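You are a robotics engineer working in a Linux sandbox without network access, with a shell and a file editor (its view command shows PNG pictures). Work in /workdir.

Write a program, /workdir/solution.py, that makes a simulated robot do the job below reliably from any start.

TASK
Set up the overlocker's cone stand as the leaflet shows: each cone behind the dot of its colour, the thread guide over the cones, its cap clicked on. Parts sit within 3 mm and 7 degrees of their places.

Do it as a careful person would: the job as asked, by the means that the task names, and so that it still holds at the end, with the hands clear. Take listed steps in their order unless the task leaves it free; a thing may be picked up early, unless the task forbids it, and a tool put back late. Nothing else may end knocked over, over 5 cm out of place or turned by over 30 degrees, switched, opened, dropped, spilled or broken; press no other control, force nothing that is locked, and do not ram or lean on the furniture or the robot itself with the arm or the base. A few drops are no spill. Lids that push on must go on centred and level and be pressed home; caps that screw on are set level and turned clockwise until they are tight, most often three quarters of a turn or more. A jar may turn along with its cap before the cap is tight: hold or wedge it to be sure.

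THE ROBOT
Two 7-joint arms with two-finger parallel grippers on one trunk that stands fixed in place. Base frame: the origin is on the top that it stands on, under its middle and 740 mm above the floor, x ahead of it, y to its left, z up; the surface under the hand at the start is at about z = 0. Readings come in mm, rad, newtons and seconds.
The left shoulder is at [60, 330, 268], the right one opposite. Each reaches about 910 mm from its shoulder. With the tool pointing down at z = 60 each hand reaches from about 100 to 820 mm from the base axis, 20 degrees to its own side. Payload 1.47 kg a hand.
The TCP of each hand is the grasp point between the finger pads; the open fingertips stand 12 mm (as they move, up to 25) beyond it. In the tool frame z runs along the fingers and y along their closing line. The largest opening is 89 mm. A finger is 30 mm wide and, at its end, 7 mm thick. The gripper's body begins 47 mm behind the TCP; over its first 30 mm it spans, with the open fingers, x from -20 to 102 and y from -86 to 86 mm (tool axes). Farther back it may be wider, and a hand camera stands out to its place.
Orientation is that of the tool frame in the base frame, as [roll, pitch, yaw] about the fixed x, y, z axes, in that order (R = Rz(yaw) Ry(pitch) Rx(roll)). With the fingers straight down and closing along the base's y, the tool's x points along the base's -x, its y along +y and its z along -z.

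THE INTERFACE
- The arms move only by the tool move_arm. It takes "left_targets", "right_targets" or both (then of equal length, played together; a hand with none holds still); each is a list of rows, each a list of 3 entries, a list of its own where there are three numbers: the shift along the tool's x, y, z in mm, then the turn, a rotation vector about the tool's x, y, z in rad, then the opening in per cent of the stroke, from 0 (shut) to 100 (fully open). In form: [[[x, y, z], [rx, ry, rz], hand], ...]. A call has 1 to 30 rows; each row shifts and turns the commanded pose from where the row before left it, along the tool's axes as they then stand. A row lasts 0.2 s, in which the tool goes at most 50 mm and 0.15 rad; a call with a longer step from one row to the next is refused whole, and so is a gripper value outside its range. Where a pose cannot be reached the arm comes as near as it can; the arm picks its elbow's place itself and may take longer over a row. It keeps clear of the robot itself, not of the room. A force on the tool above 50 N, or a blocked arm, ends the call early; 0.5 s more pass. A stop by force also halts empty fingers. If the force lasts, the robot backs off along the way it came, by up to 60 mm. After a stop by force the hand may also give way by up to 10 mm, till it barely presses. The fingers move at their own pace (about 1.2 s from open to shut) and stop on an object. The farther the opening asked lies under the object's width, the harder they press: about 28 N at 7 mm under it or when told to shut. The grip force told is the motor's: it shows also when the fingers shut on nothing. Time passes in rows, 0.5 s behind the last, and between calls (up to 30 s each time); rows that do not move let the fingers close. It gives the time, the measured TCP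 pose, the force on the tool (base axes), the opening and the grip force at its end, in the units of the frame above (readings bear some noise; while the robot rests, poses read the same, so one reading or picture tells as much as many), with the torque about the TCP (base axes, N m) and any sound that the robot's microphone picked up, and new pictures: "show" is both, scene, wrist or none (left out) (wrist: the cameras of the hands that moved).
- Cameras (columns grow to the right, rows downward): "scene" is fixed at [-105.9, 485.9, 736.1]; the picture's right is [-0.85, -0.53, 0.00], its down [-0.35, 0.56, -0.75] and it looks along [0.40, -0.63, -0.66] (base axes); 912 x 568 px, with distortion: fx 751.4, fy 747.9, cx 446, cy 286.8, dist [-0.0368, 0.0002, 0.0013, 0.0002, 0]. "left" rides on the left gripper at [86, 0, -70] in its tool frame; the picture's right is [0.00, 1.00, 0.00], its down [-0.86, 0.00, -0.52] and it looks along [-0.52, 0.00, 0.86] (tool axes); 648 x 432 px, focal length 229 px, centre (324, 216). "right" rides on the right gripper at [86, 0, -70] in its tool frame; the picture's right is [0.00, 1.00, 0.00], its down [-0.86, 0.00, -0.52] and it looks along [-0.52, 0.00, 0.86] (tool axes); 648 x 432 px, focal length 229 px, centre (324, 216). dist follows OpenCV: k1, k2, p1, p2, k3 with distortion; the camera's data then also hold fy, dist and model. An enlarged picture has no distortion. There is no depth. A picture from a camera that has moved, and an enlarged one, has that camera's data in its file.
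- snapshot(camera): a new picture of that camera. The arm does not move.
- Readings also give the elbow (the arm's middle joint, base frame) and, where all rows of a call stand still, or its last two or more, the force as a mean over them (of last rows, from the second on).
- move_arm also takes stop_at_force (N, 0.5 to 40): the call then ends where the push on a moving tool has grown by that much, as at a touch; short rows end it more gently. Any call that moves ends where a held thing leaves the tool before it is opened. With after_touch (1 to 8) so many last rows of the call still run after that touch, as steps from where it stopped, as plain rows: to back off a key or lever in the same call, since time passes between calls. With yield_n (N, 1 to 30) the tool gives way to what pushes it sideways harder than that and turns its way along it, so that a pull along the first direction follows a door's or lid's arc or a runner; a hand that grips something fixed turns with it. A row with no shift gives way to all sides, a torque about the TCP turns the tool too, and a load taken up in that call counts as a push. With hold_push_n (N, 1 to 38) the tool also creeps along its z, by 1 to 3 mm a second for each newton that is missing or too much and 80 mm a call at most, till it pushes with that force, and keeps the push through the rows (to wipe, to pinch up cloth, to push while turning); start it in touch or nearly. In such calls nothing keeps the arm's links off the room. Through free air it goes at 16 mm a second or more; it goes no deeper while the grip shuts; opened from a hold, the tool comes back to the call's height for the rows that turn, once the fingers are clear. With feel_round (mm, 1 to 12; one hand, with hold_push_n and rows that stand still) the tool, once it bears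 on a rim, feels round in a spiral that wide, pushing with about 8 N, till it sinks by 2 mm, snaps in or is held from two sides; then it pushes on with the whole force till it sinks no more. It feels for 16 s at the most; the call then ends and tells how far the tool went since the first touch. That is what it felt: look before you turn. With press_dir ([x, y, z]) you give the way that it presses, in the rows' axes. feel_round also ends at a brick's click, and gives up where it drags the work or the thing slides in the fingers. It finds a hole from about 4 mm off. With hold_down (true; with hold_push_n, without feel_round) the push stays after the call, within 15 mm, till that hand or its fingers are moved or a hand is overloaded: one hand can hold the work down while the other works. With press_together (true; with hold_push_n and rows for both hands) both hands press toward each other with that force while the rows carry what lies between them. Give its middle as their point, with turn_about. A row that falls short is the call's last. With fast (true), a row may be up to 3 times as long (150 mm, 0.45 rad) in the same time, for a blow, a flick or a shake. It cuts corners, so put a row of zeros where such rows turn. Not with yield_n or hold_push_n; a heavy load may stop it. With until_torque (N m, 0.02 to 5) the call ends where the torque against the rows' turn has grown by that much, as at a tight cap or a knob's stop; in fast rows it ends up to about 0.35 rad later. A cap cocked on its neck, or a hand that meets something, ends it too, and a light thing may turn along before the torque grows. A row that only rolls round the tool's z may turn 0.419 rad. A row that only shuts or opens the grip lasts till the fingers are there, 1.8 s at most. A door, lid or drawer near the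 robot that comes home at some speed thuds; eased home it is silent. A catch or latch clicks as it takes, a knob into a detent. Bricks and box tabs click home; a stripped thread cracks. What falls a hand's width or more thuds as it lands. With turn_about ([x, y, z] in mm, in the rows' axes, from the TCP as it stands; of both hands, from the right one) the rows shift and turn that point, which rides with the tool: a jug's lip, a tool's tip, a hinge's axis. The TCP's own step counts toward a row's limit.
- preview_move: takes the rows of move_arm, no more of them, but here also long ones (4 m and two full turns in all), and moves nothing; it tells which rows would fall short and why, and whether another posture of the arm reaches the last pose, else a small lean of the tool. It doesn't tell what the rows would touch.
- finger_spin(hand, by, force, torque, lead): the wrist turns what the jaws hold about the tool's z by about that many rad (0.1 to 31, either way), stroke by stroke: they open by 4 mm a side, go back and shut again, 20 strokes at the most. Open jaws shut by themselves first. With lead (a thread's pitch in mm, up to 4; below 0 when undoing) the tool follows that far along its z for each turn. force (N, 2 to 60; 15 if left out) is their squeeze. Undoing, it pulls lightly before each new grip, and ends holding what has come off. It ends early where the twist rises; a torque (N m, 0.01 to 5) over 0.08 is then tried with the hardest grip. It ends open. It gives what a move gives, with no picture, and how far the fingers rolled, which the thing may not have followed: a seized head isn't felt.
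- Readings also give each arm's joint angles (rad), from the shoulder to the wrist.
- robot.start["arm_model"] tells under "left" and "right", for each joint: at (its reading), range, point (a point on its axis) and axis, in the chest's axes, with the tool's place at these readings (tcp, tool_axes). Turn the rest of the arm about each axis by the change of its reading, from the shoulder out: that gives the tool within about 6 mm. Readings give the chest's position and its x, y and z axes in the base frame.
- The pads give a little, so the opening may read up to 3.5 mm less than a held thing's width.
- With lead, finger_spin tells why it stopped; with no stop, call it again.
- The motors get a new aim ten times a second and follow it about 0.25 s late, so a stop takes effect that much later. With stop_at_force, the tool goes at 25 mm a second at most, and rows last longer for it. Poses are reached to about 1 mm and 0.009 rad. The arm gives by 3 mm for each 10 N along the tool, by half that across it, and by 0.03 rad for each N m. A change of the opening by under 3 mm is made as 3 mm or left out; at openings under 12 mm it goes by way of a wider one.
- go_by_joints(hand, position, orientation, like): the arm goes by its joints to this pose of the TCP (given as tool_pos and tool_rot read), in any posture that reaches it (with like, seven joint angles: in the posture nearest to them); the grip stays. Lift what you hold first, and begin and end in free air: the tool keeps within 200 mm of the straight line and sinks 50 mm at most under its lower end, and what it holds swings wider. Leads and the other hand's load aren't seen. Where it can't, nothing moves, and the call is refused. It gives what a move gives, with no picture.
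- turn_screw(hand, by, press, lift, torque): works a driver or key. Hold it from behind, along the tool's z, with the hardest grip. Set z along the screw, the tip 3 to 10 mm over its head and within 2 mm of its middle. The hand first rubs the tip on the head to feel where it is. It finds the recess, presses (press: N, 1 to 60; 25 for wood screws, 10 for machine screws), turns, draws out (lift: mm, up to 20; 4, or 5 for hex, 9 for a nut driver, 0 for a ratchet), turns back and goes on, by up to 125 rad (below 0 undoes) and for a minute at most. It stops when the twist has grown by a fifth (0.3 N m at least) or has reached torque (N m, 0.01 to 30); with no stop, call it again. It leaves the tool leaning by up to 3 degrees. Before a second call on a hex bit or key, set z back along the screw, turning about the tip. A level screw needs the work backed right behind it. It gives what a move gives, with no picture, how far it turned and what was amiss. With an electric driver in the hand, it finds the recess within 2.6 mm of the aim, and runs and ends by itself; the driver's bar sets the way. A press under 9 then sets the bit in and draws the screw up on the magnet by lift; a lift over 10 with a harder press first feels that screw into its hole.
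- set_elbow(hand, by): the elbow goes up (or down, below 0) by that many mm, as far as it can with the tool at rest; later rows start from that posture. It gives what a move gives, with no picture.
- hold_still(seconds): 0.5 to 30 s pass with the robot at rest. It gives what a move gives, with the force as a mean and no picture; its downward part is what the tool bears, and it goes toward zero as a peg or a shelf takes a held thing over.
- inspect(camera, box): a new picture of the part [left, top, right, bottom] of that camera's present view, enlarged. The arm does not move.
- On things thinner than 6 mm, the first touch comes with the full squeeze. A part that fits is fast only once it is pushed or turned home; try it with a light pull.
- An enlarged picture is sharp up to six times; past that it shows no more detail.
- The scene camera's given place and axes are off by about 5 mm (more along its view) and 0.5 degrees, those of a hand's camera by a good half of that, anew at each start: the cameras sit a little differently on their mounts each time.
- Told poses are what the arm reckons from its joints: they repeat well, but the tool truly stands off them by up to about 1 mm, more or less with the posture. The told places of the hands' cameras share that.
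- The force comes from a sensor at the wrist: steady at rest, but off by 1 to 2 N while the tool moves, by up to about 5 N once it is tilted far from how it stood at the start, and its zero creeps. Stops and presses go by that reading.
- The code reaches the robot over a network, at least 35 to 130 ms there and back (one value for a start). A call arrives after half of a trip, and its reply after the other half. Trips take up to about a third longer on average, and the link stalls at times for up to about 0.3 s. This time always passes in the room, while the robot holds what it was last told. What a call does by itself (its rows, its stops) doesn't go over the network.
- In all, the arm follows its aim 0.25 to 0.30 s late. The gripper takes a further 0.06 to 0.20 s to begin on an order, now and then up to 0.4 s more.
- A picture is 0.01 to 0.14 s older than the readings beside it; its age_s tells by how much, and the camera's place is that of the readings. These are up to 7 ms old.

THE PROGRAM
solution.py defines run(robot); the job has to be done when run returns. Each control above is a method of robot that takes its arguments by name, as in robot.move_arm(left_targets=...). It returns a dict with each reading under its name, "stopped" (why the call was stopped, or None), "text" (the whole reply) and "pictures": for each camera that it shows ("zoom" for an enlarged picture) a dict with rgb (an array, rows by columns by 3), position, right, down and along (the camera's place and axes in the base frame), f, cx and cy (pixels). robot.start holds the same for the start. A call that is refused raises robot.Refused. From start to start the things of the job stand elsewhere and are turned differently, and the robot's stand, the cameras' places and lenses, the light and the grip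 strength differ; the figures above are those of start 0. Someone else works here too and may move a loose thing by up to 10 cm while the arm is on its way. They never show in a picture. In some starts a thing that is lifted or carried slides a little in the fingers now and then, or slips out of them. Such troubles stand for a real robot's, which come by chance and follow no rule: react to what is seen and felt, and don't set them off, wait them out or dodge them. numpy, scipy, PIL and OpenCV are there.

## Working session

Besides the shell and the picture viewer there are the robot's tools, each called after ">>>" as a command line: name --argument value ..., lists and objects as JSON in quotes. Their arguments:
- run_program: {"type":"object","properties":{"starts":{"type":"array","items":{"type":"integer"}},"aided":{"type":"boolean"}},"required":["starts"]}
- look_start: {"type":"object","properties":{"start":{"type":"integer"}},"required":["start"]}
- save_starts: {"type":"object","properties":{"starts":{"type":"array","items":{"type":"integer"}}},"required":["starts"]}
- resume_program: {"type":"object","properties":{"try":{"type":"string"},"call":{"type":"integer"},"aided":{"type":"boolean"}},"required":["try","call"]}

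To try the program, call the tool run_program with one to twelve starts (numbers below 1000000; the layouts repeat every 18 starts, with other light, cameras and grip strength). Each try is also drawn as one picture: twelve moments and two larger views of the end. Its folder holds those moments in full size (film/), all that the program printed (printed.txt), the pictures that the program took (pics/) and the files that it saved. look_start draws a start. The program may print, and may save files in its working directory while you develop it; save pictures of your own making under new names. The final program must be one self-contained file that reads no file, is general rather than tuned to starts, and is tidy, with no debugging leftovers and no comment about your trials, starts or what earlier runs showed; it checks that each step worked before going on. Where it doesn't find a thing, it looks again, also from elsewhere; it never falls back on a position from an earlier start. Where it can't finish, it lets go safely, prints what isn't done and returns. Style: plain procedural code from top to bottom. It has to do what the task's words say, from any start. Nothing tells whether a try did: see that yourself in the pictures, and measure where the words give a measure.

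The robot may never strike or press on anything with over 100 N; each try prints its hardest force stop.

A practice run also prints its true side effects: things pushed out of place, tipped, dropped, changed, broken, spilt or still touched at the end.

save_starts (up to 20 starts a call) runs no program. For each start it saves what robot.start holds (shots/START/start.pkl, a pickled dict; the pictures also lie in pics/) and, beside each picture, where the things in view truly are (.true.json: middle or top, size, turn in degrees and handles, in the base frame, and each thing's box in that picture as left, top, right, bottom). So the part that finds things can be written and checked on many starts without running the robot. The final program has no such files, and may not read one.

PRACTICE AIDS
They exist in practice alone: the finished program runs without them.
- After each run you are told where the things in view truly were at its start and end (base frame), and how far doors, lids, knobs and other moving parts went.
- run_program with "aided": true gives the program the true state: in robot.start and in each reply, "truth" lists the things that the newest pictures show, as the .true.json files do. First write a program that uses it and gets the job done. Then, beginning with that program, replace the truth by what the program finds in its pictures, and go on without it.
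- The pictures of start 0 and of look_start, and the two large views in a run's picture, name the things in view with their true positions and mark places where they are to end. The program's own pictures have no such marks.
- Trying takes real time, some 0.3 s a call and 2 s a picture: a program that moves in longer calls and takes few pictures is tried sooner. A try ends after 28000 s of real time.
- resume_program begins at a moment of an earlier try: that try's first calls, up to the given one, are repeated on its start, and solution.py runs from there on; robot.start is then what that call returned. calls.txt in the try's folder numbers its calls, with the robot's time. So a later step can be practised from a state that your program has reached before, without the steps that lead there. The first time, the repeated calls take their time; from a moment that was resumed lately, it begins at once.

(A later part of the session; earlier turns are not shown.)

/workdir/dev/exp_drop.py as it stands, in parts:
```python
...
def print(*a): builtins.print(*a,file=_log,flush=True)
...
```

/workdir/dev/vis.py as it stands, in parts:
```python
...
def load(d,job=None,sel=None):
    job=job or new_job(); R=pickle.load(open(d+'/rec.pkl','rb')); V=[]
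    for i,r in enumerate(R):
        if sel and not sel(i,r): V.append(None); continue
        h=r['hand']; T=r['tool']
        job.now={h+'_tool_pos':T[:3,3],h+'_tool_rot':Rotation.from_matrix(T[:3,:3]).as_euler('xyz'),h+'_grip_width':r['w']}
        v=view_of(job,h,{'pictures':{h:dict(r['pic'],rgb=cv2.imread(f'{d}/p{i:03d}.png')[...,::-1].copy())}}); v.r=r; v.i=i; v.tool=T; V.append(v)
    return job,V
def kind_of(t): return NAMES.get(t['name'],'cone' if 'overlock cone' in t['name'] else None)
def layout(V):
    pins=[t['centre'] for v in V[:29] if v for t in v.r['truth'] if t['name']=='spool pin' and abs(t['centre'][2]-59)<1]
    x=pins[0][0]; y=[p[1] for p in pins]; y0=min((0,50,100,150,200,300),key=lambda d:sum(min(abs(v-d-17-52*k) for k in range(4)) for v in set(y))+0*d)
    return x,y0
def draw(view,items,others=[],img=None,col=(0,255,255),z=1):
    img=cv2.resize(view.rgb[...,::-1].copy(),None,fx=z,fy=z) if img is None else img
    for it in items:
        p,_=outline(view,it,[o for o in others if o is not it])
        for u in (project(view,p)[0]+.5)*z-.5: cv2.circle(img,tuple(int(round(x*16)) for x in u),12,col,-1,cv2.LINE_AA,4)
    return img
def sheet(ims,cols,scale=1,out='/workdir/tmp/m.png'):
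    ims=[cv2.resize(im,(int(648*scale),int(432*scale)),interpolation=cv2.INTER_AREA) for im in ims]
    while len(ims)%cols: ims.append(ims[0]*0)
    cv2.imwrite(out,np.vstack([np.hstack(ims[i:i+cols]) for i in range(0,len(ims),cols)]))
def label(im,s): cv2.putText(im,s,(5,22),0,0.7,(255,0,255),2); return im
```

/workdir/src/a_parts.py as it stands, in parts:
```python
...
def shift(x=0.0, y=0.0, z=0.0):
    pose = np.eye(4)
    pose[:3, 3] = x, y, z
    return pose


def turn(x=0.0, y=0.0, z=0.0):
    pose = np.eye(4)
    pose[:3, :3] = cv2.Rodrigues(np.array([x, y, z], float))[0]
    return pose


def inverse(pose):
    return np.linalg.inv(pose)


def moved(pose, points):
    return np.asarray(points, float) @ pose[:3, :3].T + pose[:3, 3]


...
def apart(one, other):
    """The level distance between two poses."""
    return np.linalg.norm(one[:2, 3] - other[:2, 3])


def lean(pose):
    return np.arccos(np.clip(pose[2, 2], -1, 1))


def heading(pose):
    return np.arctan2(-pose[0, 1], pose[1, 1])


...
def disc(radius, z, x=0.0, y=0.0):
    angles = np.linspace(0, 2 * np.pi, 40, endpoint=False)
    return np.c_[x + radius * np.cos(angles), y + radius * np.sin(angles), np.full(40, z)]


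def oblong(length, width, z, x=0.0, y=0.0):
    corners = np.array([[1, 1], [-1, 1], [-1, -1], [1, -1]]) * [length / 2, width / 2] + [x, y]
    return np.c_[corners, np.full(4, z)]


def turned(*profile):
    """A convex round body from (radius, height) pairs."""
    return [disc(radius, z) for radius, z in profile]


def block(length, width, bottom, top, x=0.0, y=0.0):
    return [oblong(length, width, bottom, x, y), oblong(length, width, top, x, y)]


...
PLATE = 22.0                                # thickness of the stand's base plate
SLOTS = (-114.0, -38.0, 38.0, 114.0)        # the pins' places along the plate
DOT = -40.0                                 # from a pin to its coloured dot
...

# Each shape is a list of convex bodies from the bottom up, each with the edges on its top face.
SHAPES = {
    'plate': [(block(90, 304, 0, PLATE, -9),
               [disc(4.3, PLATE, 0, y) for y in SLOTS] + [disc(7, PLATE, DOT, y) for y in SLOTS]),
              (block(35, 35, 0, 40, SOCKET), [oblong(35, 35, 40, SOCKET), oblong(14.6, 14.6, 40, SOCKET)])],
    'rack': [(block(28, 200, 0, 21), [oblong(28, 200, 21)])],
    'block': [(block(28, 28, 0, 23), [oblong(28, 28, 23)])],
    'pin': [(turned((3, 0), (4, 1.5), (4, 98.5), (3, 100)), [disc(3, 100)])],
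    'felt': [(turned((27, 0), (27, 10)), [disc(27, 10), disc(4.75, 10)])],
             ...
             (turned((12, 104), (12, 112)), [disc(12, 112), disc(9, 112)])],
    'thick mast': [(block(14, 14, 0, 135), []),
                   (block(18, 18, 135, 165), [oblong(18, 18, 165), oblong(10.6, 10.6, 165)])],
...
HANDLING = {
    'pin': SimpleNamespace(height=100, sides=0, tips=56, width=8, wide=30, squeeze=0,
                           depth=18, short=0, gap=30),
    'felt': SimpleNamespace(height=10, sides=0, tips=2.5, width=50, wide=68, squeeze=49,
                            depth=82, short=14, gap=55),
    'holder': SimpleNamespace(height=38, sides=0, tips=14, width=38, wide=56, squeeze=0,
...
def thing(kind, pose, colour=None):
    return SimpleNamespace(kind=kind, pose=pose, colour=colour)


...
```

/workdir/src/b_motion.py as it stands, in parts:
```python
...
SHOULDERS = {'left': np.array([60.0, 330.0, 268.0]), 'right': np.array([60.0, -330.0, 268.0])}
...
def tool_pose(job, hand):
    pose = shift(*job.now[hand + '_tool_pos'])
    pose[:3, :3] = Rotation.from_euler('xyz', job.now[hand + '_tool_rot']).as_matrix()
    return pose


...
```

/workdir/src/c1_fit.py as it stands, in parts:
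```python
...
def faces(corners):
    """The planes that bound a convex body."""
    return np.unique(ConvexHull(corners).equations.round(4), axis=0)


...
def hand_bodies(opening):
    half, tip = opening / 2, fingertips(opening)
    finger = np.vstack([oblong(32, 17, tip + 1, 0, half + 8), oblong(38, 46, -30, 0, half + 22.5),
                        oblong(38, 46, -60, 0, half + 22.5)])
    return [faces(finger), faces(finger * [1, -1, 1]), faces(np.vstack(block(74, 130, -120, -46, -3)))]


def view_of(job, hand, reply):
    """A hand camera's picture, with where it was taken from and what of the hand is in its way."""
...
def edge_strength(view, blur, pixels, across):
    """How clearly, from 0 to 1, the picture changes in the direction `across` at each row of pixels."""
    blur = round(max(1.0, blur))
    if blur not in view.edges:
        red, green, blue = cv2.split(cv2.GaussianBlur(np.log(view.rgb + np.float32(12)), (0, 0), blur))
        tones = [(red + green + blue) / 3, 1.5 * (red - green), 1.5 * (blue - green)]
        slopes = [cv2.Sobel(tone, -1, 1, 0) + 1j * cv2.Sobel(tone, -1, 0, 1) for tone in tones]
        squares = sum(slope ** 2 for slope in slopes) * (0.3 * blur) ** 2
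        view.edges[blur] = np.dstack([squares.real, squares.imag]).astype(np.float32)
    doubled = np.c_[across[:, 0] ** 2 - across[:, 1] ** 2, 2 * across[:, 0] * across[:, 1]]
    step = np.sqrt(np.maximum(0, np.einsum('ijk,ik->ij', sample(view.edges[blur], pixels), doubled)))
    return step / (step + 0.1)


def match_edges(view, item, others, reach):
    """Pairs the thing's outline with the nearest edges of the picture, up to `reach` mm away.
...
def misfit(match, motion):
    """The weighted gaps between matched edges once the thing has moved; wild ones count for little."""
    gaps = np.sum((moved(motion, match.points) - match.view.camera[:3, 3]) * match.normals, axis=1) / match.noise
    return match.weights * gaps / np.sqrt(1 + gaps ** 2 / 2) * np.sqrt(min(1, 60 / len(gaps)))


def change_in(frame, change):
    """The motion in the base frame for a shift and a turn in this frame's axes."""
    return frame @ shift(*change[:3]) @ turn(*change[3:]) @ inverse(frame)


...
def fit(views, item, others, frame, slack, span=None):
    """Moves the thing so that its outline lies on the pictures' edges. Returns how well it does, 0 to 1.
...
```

View /workdir/tmp/m.png

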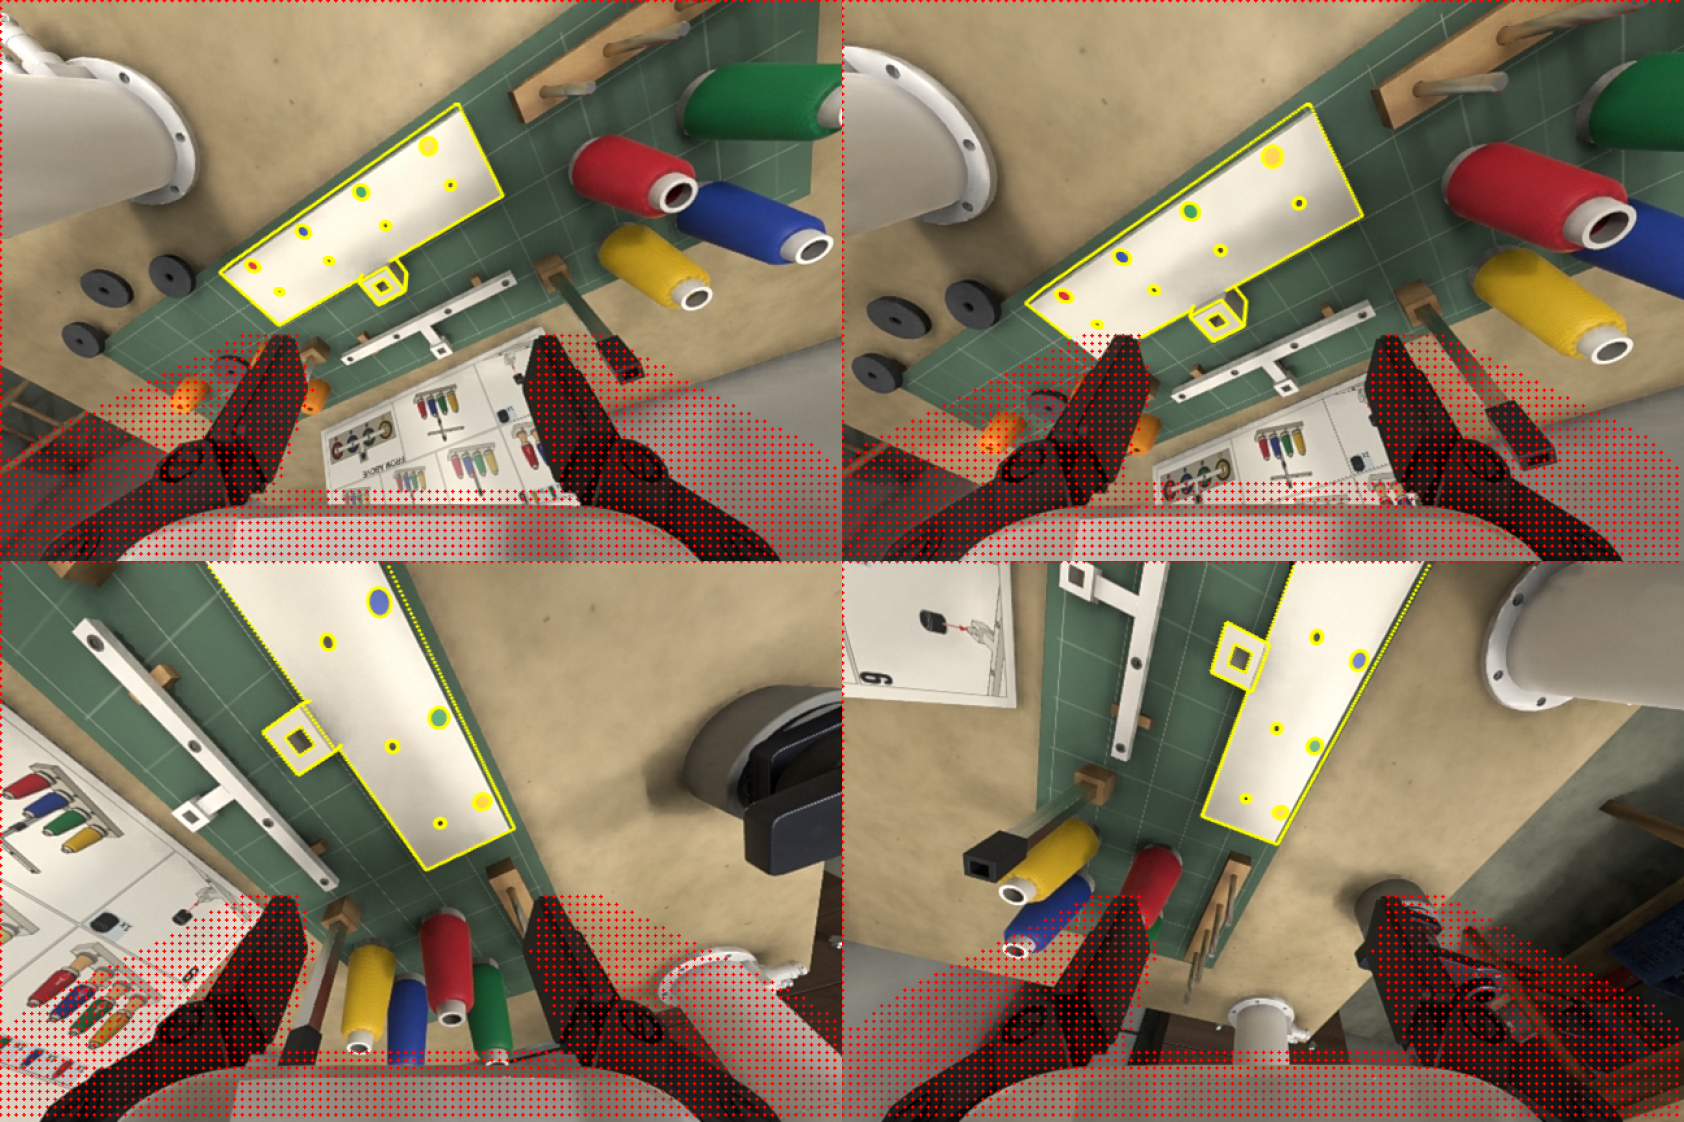

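```bash
cd /workdir && python3 - <<'E'
s=open('src/a_parts.py').read()
s=s.replace("""               [disc(4.3, PLATE, 0, y) for y in SLOTS] + [disc(7, PLATE, DOT, y) for y in SLOTS]),""",
"""               [oblong(90, 304, PLATE, -9)] + [disc(radius, PLATE, x, y) for radius, x in ((4.3, 0), (7, DOT))
                                               for y in SLOTS]),""")
open('src/a_parts.py','w').write(s)
s=open('src/c1_fit.py').read()
s=s.replace("""        red, green, blue = cv2.split(cv2.GaussianBlur(np.log(view.rgb + np.float32(12)), (0, 0), blur))
        tones = [(red + green + blue) / 3, 1.5 * (red - green), 1.5 * (blue - green)]
        slopes = [cv2.Sobel(tone, -1, 1, 0) + 1j * cv2.Sobel(tone, -1, 0, 1) for tone in tones]
        squares = sum(slope ** 2 for slope in slopes) * (0.3 * blur) ** 2
""","""        smooth = cv2.GaussianBlur(view.rgb + np.float32(12), (0, 0), blur)
        level = cv2.GaussianBlur(smooth, (0, 0), 2 * blur)
        red, green, blue = np.moveaxis((cv2.Sobel(smooth, -1, 1, 0) + 1j * cv2.Sobel(smooth, -1, 0, 1)) / level, 2, 0)
        squares = (0.3 * blur) ** 2 * ((red + green + blue) ** 2 / 9 + 2 * (red - green) ** 2 + 2 * (blue - green) ** 2)
""")
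s=s.replace("""    finger = np.vstack([oblong(32, 17, tip + 1, 0, half + 8), oblong(38, 46, -30, 0, half + 22.5),
                        oblong(38, 46, -60, 0, half + 22.5)])
    return [faces(finger), faces(finger * [1, -1, 1]), faces(np.vstack(block(74, 130, -120, -46, -3)))]""",
"""    finger = np.vstack([oblong(31, 10, tip + 1, 0, half + 4.5), oblong(33, 26, -25, 0, half + 12.5),
                        oblong(33, 26, -60, 0, half + 12.5)])
    knuckle = np.vstack([oblong(38, 24, -12, 0, half + 16), oblong(38, half + 30, -60, 0, half / 2 + 35)])
    palm = np.vstack(block(72, 130, -120, -46, -4))
    return [faces(corners) for corners in (finger, finger * [1, -1, 1], knuckle, knuckle * [1, -1, 1], palm)]""")
s+='''

def calibrate(views, plate, others):
    """How a camera sits on its mount and where the plate is, from pictures taken all round the plate."""
    sights = []
    for view in views:
        seen = thing('plate', plate.pose)
        if fit([view], seen, others, seen.pose, (4, 4, 4, 0.01, 0.01, 0.01), (10, 10, 0)) > 0.4:
            sights.append((match_edges(view, seen, others, 1.5), inverse(seen.pose)))

    def poses(amounts):
        return (change_in(np.eye(4), amounts[:6] * (3, 3, 4, 0.005, 0.005, 0.005)),
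                change_in(plate.pose, amounts[6:] * (5, 5, 0.1, 0.001, 0.001, 0.02)) @ plate.pose)

    def residuals(amounts):
        mount, pose = poses(amounts)
        return np.concatenate([misfit(match, match.view.camera @ inverse(match.view.camera @ mount) @ pose @ undo)
                               for match, undo in sights] + [amounts])

    return poses(least_squares(residuals, np.zeros(12)).x)
'''
open('src/c1_fit.py','w').write(s)
E
cat >> dev/vis.py <<'E'
def calibrated(d,verbose=False):
    job,V=load(d); x,y0=layout(V); true=shift(x+25,y0-200,9); job.true=true
    job.plate=thing('plate',true); job.mat=shift(x+97.5,y0-200,9); job.mat_size=np.array([265.,870])
    job.built=[job.plate,thing('rack',shift(x,y0+95,9)),thing('block',shift(x+175,y0-35,9)),thing('block',shift(x+125,y0-355,9))]
    for h in SHOULDERS:
        cal=[v for v in V if v.r['tag']=='cal' and v.hand==h]
        if not cal: continue
        m,p=calibrate(cal,job.plate,[]); job.mounts[h]=m
        for v in V:
            if v.hand==h: v.camera=v.camera@m
        if verbose:
            E=[]
            for v in cal:
                q=thing('plate',p); fit([v],q,[],p,(2,2,2,.002,.002,.005)); E.append((inverse(p)@q.pose)[:3,3])
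            print(d[5:],h,len(cal),'mount',m[:3,3],Rotation.from_matrix(m[:3,:3]).as_rotvec()*1e3,'plate',(inverse(true)@p)[:3,3],'%.1f'%(heading(p)*1e3),'rms',np.std(E,0))
    return job,V
RUNS=sorted(glob.glob('runs/014_*')+glob.glob('runs/018_*'))
E
cat > tmp/t2.py <<'E'
import sys; sys.path.insert(0,'/workdir/dev')
from vis import *
for d in RUNS: calibrated(d,True)
E
time python3 tmp/t2.py
```

```text
014_start0 left 7 mount [-1.17  0.89  2.24] [-3.85  2.81 -3.7 ] plate [-0.42  1.19  0.  ] -1.2 rms [0.24 0.32 0.36]
014_start0 right 7 mount [-0.87  2.14  6.36] [ 1.34 -1.13 -0.57] plate [0.68 1.4  0.  ] -1.8 rms [0.12 0.11 0.51]
014_start11 left 7 mount [ 3.86 -0.03 -1.87] [-1.38 -2.93  1.01] plate [-0.49 -1.11 -0.  ] 5.4 rms [0.21 0.23 0.36]
014_start11 right 7 mount [1.15 0.21 3.69] [-0.37 -0.85 -1.41] plate [ 0.9  -0.46  0.  ] 3.8 rms [0.16 0.15 0.19]
014_start14 left 7 mount [ 0.36 -1.54 -2.4 ] [-0.91  0.27  0.19] plate [-0.22  1.86 -0.  ] 2.0 rms [1.12 0.81 0.53]
014_start14 right 7 mount [ 1.07 -0.67  2.21] [-0.79 -2.77  1.03] plate [1.17 1.09 0.  ] -1.5 rms [0.31 0.26 0.52]
014_start7 left 7 mount [-3.21 -0.3  -2.36] [ 4.51 -1.11 -0.99] plate [ 0.76  0.56 -0.  ] 5.0 rms [0.34 0.45 0.47]
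014_start7 right 7 mount [-0.43 -1.39  2.15] [ 2.14 -1.97  3.51] plate [0.28 0.49 0.  ] -2.8 rms [0.29 0.5  0.35]
018_start18 left 7 mount [ 2.79 -1.38  1.5 ] [-0.92 -0.8  -1.64] plate [0.81 1.56 0.  ] 1.1 rms [0.27 0.46 0.3 ]
018_start18 right 7 mount [-1.08 -0.24  3.39] [0.5  3.2  3.74] plate [0.01 0.18 0.  ] -1.7 rms [0.08 0.35 0.24]
018_start22 left 7 mount [-0.73 -0.89  4.08] [ 5.75 -1.04 -1.64] plate [1.43 0.58 0.  ] 0.4 rms [0.24 0.28 0.36]
018_start22 right 7 mount [1.34 0.01 3.65] [0.78 1.82 2.55] plate [0.49 0.45 0.  ] 2.1 rms [0.45 0.1  0.35]
018_start23 left 7 mount [-0.49  4.05  3.09] [-0.88 -0.95 -2.06] plate [ 0.32  1.51 -0.  ] -0.8 rms [0.22 0.19 0.2 ]
018_start23 right 7 mount [-0.76 -1.74  5.  ] [-5.15 -2.77 -1.22] plate [0.48 0.4  0.  ] -0.1 rms [0.49 0.29 0.36]
018_start24 left 7 mount [-0.48 -3.22 -5.05] [-1.18  3.75  2.56] plate [ 3.4  -0.97 -0.  ] 2.0 rms [0.3  0.46 0.73]
018_start24 right 7 mount [-1.91  1.94 -0.12] [ 2.53 -2.5  -3.41] plate [ 0.48  0.4  -0.  ] -2.4 rms [0.18 0.28 0.28]
018_start25 left 7 mount [ 1.55 -0.55 -2.66] [1.39 5.5  0.16] plate [-0.01 -0.6  -0.  ] -2.5 rms [0.26 0.34 0.41]
018_start25 right 7 mount [-0.95  0.09 -0.28] [ 0.6  -2.69  1.99] plate [ 0.59  0.07 -0.  ] 1.9 rms [0.38 0.24 0.38]
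018_start27 left 7 mount [1.49 3.05 2.26] [-0.5   2.81 -1.83] plate [ 2.83  0.15 -0.  ] 6.2 rms [0.31 0.33 0.34]
018_start27 right 7 mount [-0.03  0.62 -2.36] [-0.29 -3.8   1.82] plate [ 0.64  0.13 -0.  ] 2.9 rms [0.5  0.14 0.43]
018_start29 left 7 mount [ 2.43 -1.58 -0.93] [-0.97 -0.36 -0.1 ] plate [-0.9  -0.68  0.  ] 1.1 rms [0.21 0.09 0.27]
018_start29 right 7 mount [-3.14 -2.25 -4.46] [-0.42 -2.92 -1.24] plate [ 0.38 -0.24 -0.  ] 1.8 rms [0.24 0.39 0.4 ]
018_start32 left 7 mount [-0.36  0.32  3.84] [-1.38  6.51  0.04] plate [ 1.16 -1.43  0.  ] 4.7 rms [0.15 0.25 0.28]
018_start32 right 7 mount [ 1.18  2.94 -0.39] [ 4.64 -1.22  1.53] plate [ 1.52  0.67 -0.  ] 0.0 rms [0.09 0.19 0.34]
real	0m55.949s
user	0m52.031s
sys	0m0.912s
```

```bash
cd /workdir && cat >> dev/vis.py <<'E'
def cached(d):
    f='tmp/cal_'+d.split('/')[-1]+'.pkl'
    if not os.path.exists(f):
        job,V=calibrated(d); pickle.dump(job,open(f,'wb')); return job,V
    job=pickle.load(open(f,'rb')); return load(d,job)
def truth_things(job,v):
    out=[]
    for t in v.r['truth']:
        kind=kind_of(t)
        if not kind: continue
        c=np.array(t['centre']); R=np.eye(4)
        if t['tilt']>3:
            q=moved(inverse(job.mat),[c])[0,:2]; k=np.argmax(np.abs(q)-job.mat_size/2); dd=np.zeros(2); dd[k]=np.sign(q[k])
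            R=turn(z=np.arctan2(dd[1],dd[0]))@turn(y=np.radians(t['tilt']))
        o=thing(kind,shift(*c)@R@shift(23 if kind=='guide' else 0,0,-HANDLING[kind].height/2),t['name'].split()[0] if kind=='cone' else None); o.tilt=t['tilt']; o.centre=c; out.append(o)
    return out
def middle(it): return moved(it.pose,[0,0,HANDLING[it.kind].height/2])
E
cat > tmp/t3.py <<'E'
import sys; sys.path.insert(0,'/workdir/dev')
from vis import *
rng=np.random.default_rng(0); res={}; ims={}
for d in RUNS[4:]:
    job,V=cached(d)
    for v in V:
        if v.r['tag']!='loose': continue
        k=v.r['kind']; T=v.r['pose']; TT=truth_things(job,v); me=[t for t in TT if t.kind==k and apart(t.pose,T)<25]
        if me: T=me[0].pose
        others=job.built+[t for t in TT if not(me and t is me[0])]
        it=thing(k,shift(*rng.uniform(-7,7,2))@T); h=HANDLING[k].height
        fr=shift(*middle(it)); tl=.1 if lean(T)>.05 else .02
        s=fit([v],it,others,fr,(3,3,3,tl,tl,0.05 if HANDLING[k].sides else 0),(12,12,0))
        e=middle(it)-middle(thing(k,T)); key=k+('~' if lean(T)>.05 else '')
        res.setdefault(key,[]).append(np.r_[e,lean(inverse(T)@it.pose),s])
        ims.setdefault(key,[]).append((s,label(draw(v,[it],others),f'{d[-2:]} {v.i} {s:.2f} {e.round(1)}')))
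for k,a in res.items():
    a=np.array(a); print(k,len(a),'mean',a.mean(0),'sd',a.std(0),'max',np.abs(a).max(0),'min s %.2f'%a[:,4].min())
sheet([im for k in ims for s,im in sorted(ims[k],key=lambda x:x[0])[:2]][:12],4,.7)
E
time python3 tmp/t3.py
```

```text
pin 62 mean [ 0.32 -0.16 -0.57  0.01  0.69] sd [1.04 1.01 1.75 0.   0.03] max [3.04 5.03 3.91 0.02 0.81] min s 0.64
felt 20 mean [ 0.09  0.05 -1.73  0.    0.69] sd [0.45 0.52 0.36 0.   0.03] max [0.85 1.42 2.61 0.02 0.75] min s 0.64
holder 14 mean [-0.55 -0.33  0.99  0.01  0.66] sd [4.19 2.57 0.93 0.   0.13] max [15.43  9.34  2.47  0.01  0.73] min s 0.21
holder~ 1 mean [ 0.2   0.32 -0.47  0.    0.73] sd [0. 0. 0. 0. 0.] max [0.2  0.32 0.47 0.   0.73] min s 0.73
cone 12 mean [-0.08  0.1  -3.24  0.02  0.67] sd [0.9  1.   0.47 0.   0.02] max [1.42 1.42 4.04 0.02 0.7 ] min s 0.64
felt~ 5 mean [ 0.44 -1.23 -1.15  0.05  0.63] sd [0.8  1.91 1.68 0.05 0.07] max [1.45 4.11 3.49 0.13 0.69] min s 0.51
pin~ 2 mean [5.65 4.57 1.55 0.05 0.56] sd [2.98 0.91 0.22 0.   0.08] max [8.63 5.48 1.76 0.05 0.64] min s 0.47
thick mast 1 mean [ 0.25 -1.33 -3.7   0.    0.78] sd [0. 0. 0. 0. 0.] max [0.25 1.33 3.7  0.   0.78] min s 0.78
real	0m39.957s
user	0m39.609s
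sys	0m0.626s
```

View /workdir/tmp/m.png

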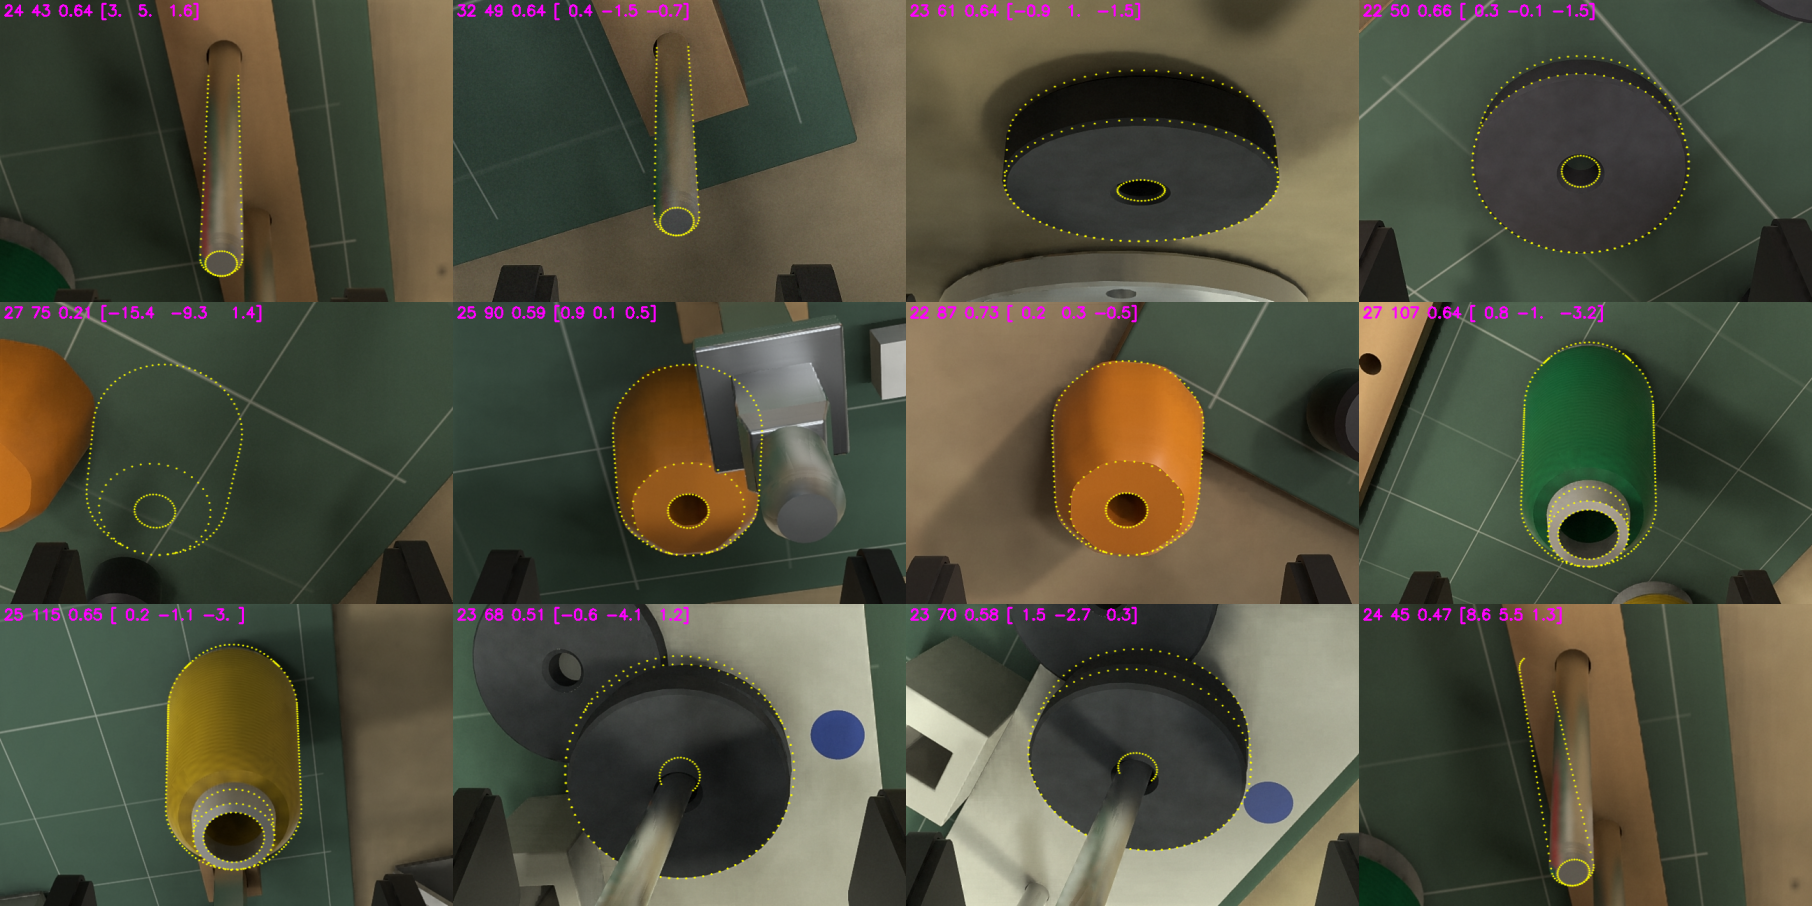

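```bash
cd /workdir && cat > tmp/t4.py <<'E'
import sys; sys.path.insert(0,'/workdir/dev')
import vis
from vis import *
def setshape(k,sh):
    SHAPES[k]=sh; BODIES[k]=[faces(np.vstack([r[::1+len(r)//40] for r in rings])) for rings,_ in sh]
M={'felt':(lambda p:[(turned((p[0],0),(p[1],p[2]),(p[1],10-p[2]),(p[0],10)),[disc(p[0],10),disc(p[3],10)])],[26,27,1,6]),
 'holder':(lambda p:[(turned((p[0],0),(p[1],p[2]),(p[3],p[4]),(p[5],38)),[disc(p[5],38),disc(p[6],38)])],[20,20.5,4,16.8,33,13,4.75]),
 'cone':(lambda p:[(turned((p[0],0),(p[1],p[2]),(p[3],p[4]),(p[5],p[6])),[]),(turned((p[7],p[6]),(p[8],112)),[disc(p[8],112),disc(p[9],112)])],[26.4,28.5,15,21,98,18.3,104,12,11.5,8.5]),
 'pin':(lambda p:[(turned((p[0],0),(p[1],p[2]),(p[1],100-p[2]),(p[0],100)),[disc(p[0],100)])],[3,4,1.5])}
data={k:[] for k in M}
for d in ('runs/018_start25','runs/018_start27','runs/018_start22'):
    job,V=cached(d)
    for v in V:
        if v.r['tag'] in('loose','sits') and v.r['kind'] in M:
            k=v.r['kind']; T=v.r['pose']; TT=truth_things(job,v); me=[t for t in TT if t.kind==k and apart(t.pose,T)<25]
            if not me or me[0].tilt>1: continue
            data[k].append((v,me[0].pose,job.built+[t for t in TT if t is not me[0]]))
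for k in sys.argv[1:]:
    f,p=M[k]; p=np.array(p,float); D=data[k][::max(1,len(data[k])//10)]
    for rnd in range(4):
        setshape(k,f(p)); its=[]; ss=[]
        for v,T,o in D:
            it=thing(k,T); ss.append(fit([v],it,o,shift(*middle(it)),(3,3,.15,.004,.004,0) if k!='pin' else (3,3,.15,.02,.02,0),(4,4,0))); its.append(it)
        def sc(p):
            setshape(k,f(p)); return np.mean([match_edges(v,it,o,.5).weights.mean() for (v,T,o),it in zip(D,its)])
        for j in range(len(p)):
            big=2.5 if (k=='cone' and j in(2,4,6)) or (k=='holder' and j in(2,4)) else 1
            c=[]
            for dx in np.array([-.6,-.3,-.12,0,.12,.3,.6])*big*(.5 if k=='pin' else 1):
                q=p.copy(); q[j]+=dx; c.append((sc(q),q[j]))
            p[j]=max(c)[1]
        print(k,len(D),'%.3f'%np.mean(ss),p,flush=True)
    setshape(k,f(p)); sheet([draw(v,[it],o) for (v,T,o),it in list(zip(D,its))[:2]],2,1.0,f'tmp/sh_{k}.png')
E
(python3 tmp/t4.py felt holder & python3 tmp/t4.py cone pin; wait); python3 -c "
import cv2,numpy as np
a=[cv2.imread(f'/workdir/tmp/sh_{k}.png') for k in ('felt','holder','cone','pin')]
cv2.imwrite('/workdir/tmp/m.png',np.vstack([np.hstack([x[:,100:548],x[:,748:1196]]) for x in a]).reshape(2,864,896,3).transpose(1,0,2,3).reshape(864,1792,3))"
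```

```text
felt 14 0.654 [26.   26.88  1.    5.88]
cone 11 0.641 [ 25.8   28.8   15.    20.7   98.    17.7  102.5   12.6   11.62   8.62]
felt 14 0.666 [26.   26.88  1.    5.88]
felt 14 0.666 [26.   26.88  1.    5.88]
cone 11 0.785 [ 25.68  28.8   15.    20.7   97.7   17.1  101.75  12.9   11.74   8.62]
felt 14 0.666 [26.   26.88  1.    5.88]
cone 11 0.809 [ 25.08  28.8   15.75  20.82  97.4   17.7  102.05  12.9   11.74   8.62]
holder 13 0.588 [20.6  20.62  4.   16.92 33.3  13.12  4.45]
holder 13 0.692 [20.9  20.62  4.3  17.04 33.6  13.    4.45]
cone 11 0.816 [ 24.78  28.92  15.45  20.82  97.4   17.4  102.05  12.9   11.74   8.62]
holder 13 0.721 [20.9  20.5   4.3  16.92 33.6  13.    4.45]
pin 12 0.689 [2.85 3.94 1.5 ]
pin 12 0.706 [2.79 3.94 1.65]
holder 13 0.722 [21.02 20.62  3.55 16.92 33.6  13.    4.45]
pin 12 0.709 [2.79 3.94 1.8 ]
pin 12 0.710 [2.79 3.94 1.86]
```

View /workdir/tmp/m.png

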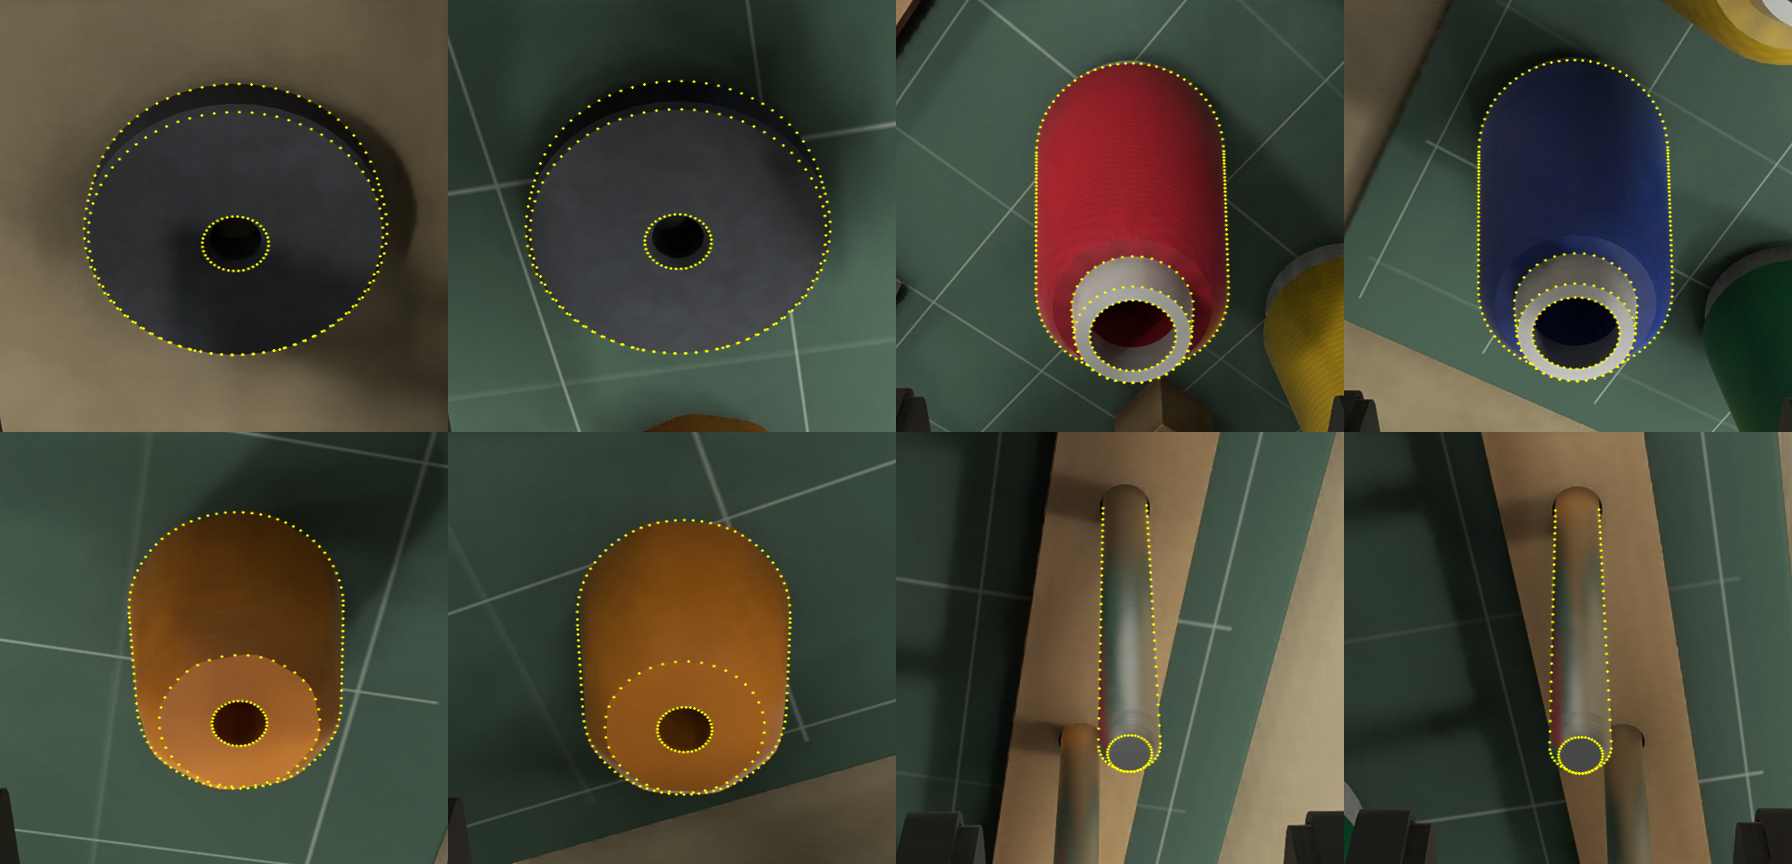

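```bash
cd /workdir && python3 - <<'E'
s=open('src/a_parts.py').read()
a=s.index("    'pin': [(turned"); b=s.index("    'thick mast': [(block")
s=s[:a]+"""    'pin': [(turned((2.8, 0), (3.95, 1.8), (3.95, 98.2), (2.8, 100)), [disc(2.8, 0), disc(2.8, 100)])],
    'felt': [(turned((26, 0), (26.9, 1), (26.9, 9), (26, 10)), [disc(26, 10), disc(5.9, 10)])],
    'holder': [(turned((21, 0), (16.9, 33.6), (13, 38)), [disc(21, 0), disc(6.5, 0), disc(13, 38), disc(4.45, 38)])],
    'cone': [(turned((26.4, 0), (28.9, 15.5), (20.8, 97.4), (17.4, 102)), []),
             (turned((12.9, 102), (11.75, 112)), [disc(11.75, 112), disc(8.6, 112)])],
"""+s[b:]
s=s.replace("each with the edges on its top face","each with the edges on its end faces")
open('src/a_parts.py','w').write(s)
import pickle,glob
for f in sorted(glob.glob('runs/011_start0/*.pkl')+glob.glob('runs/012_start0/*.pkl'))[:]:
    r=pickle.load(open(f,'rb'))
    if 'cap1' in f: print({k:(v if k not in('pictures','truth','text','rgb') else type(v)) for k,v in r.items()} if isinstance(r,dict) else r)
    print(f[5:],end=' ')
E
```

```text
{'position': array([ 373.7, -503.6,  159.5]), 'right': array([ 1.0e+00,  7.0e-04, -2.9e-03]), 'down': array([ 0.0022, -0.8586,  0.5126]), 'along': array([-0.0021, -0.5126, -0.8586]), 'f': 1186.3, 'cx': 326.6, 'cy': 203.0, 'age_s': 0.053, 'rgb': <class 'numpy.ndarray'>, 'r': {'stopped': None, 'text': "time: 88.1\nleft_tool_pos: [250.1, 650.3, 329.8]\nleft_tool_rot: [3.14, 0.0, 2.637]\nleft_contact_force: [-0.6, 0.0, -0.1]\nleft_wrist_torque: [0.01, -0.1, 0.0]\nleft_grip_width: 88.8\nleft_gripper_force: 0.0\nleft_joint angles: [-1.012, -0.363, -0.019, 2.11, -0.007, 1.391, 1.609]\nleft_elbow: [30.2, 284.1, 561.0]\nright_tool_pos: [374.2, -589.7, 90.7]\nright_tool_rot: [-3.138, -0.004, 1.572]\nright_contact_force: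 [0.1, -0.2, -0.1]\nright_wrist_torque: [0.04, 0.01, 0.0]\nright_grip_width: 44.0\nright_gripper_force: 0.0\nright_joint angles: [-0.618, 0.028, -0.073, 2.449, 0.003, 0.67, -2.265]\nright_elbow: [106.9, -367.8, 560.1]\nright joints allow a turn about the tool's z of: [5.236, -0.698]\nchest position: [0.1, -0.2, 268.1]\nchest axes: [[1.0, 0.0, 0.0], [0.0, 1.0, 0.0], [0.0, 0.0, 1.0]]", 'time': 88.1, 'left_tool_pos': [250.1, 650.3, 329.8], 'left_tool_rot': [3.14, 0.0, 2.637], 'left_contact_force': [-0.6, 0.0, -0.1], 'left_wrist_torque': [0.01, -0.1, 0.0], 'left_grip_width': 88.8, 'left_gripper_force': 0.0, 'left_joint angles': [-1.012, -0.363, -0.019, 2.11, -0.007, 1.391, 1.609], 'left_elbow': [30.2, 284.1, 561.0], 'right_tool_pos': [374.2, -589.7, 90.7], 'right_tool_rot': [-3.138, -0.004, 1.572], 'right_contact_force': [0.1, -0.2, -0.1], 'right_wrist_torque': [0.04, 0.01, 0.0], 'right_grip_width': 44.0, 'right_gripper_force': 0.0, 'right_joint angles': [-0.618, 0.028, -0.073, 2.449, 0.003, 0.67, -2.265], 'right_elbow': [106.9, -367.8, 560.1], "right joints allow a turn about the tool's z of": [5.236, -0.698], 'chest position': [0.1, -0.2, 268.1], 'chest axes': [[1.0, 0.0, 0.0], [0.0, 1.0, 0.0], [0.0, 0.0, 1.0]]}}
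011_start0/cap1.pkl 011_start0/cap2.pkl 011_start0/capdone.pkl 011_start0/caph.pkl 011_start0/caphu.pkl 011_start0/capover.pkl 011_start0/guide1.pkl 011_start0/guide2.pkl 011_start0/guidedone.pkl 011_start0/guideover.pkl 011_start0/guideoverw.pkl 011_start0/side.pkl 011_start0/thick0.pkl 011_start0/thick1.pkl 011_start0/thick2.pkl 011_start0/thickdone.pkl 011_start0/thickover.pkl 011_start0/thickoverw.pkl 011_start0/thin1.pkl 011_start0/thin2.pkl 011_start0/thindone.pkl 011_start0/thinover.pkl 011_start0/thinoverw.pkl 012_start0/capdone.pkl 012_start0/capover.pkl 012_start0/capset.pkl 012_start0/side.pkl 
```

```bash
cd /workdir && cat >> dev/vis.py <<'E'
def old(name,job):
    r=pickle.load(open(f'runs/{name}.pkl','rb')); job.now=r['r']
    h=min(SHOULDERS,key=lambda h:np.linalg.norm(np.array(r['r'][h+'_tool_pos'])-r['position']))
    v=view_of(job,h,{'pictures':{h:r}}); v.tool=tool_pose(job,h); return v
E
cat > tmp/t5.py <<'E'
import sys; sys.path.insert(0,'/workdir/dev')
from vis import *
job,V=cached('runs/014_start0'); ims=[]
cases=[('thick1','thick mast',shift(357,-35,9)),('thickover','plate',shift(207,-200,9)),('thickdone','thick mast',shift(257,-200,17.3)),('thin1','thin mast',shift(307,-355,9)),
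('thindone','thin mast',shift(257,-200,155.2)),('guide1','guide',shift(387,-200,21)),('guidedone','guide',shift(249,-200,244)),('cap1','cap',shift(374,-591,9)),('capdone','thin mast',shift(249,-200,155.2))]
for n,k,T in cases:
    v=old('011_start0/'+n,job); it=thing(k,T); o=[b for b in job.built if b.kind!=k]
    if n=='thindone': o=o+[thing('thick mast',shift(257,-200,17.3))]
    if n=='capdone': o=o+[thing('guide',shift(249,-200,244))]
    fr=T@shift(z=HANDLING[k].height if k in HANDLING else 0)
    s=fit([v],it,o,fr,(3,3,.3,.02,.02,.02 if k!='cap' else 0),(6,6,0)); print(n,round(s,2),(it.pose@inverse(T)@fr)[:3,3],round(lean(it.pose),3))
    ims.append(draw(v,[it],o))
sheet(ims,3,1)
E
python3 tmp/t5.py
```

```text
thick1 0.78 [357.81 -34.35 173.61] 0.017
thickover 0.55 [ 207.95 -198.61    9.04] 0.009
thickdone 0.79 [ 257.44 -199.71  182.05] 0.015
thin1 0.76 [ 307.53 -354.86  123.03] 0.014
thindone 0.69 [ 257.82 -199.37  269.09] 0.014
guide1 0.76 [ 387.47 -199.3    34.98] 0.002
guidedone 0.68 [ 250.72 -199.02  258.06] 0.011
cap1 0.62 [ 374.38 -590.98   28.86] 0.001
capdone 0.51 [ 250.22 -198.17  269.23] 0.037
```

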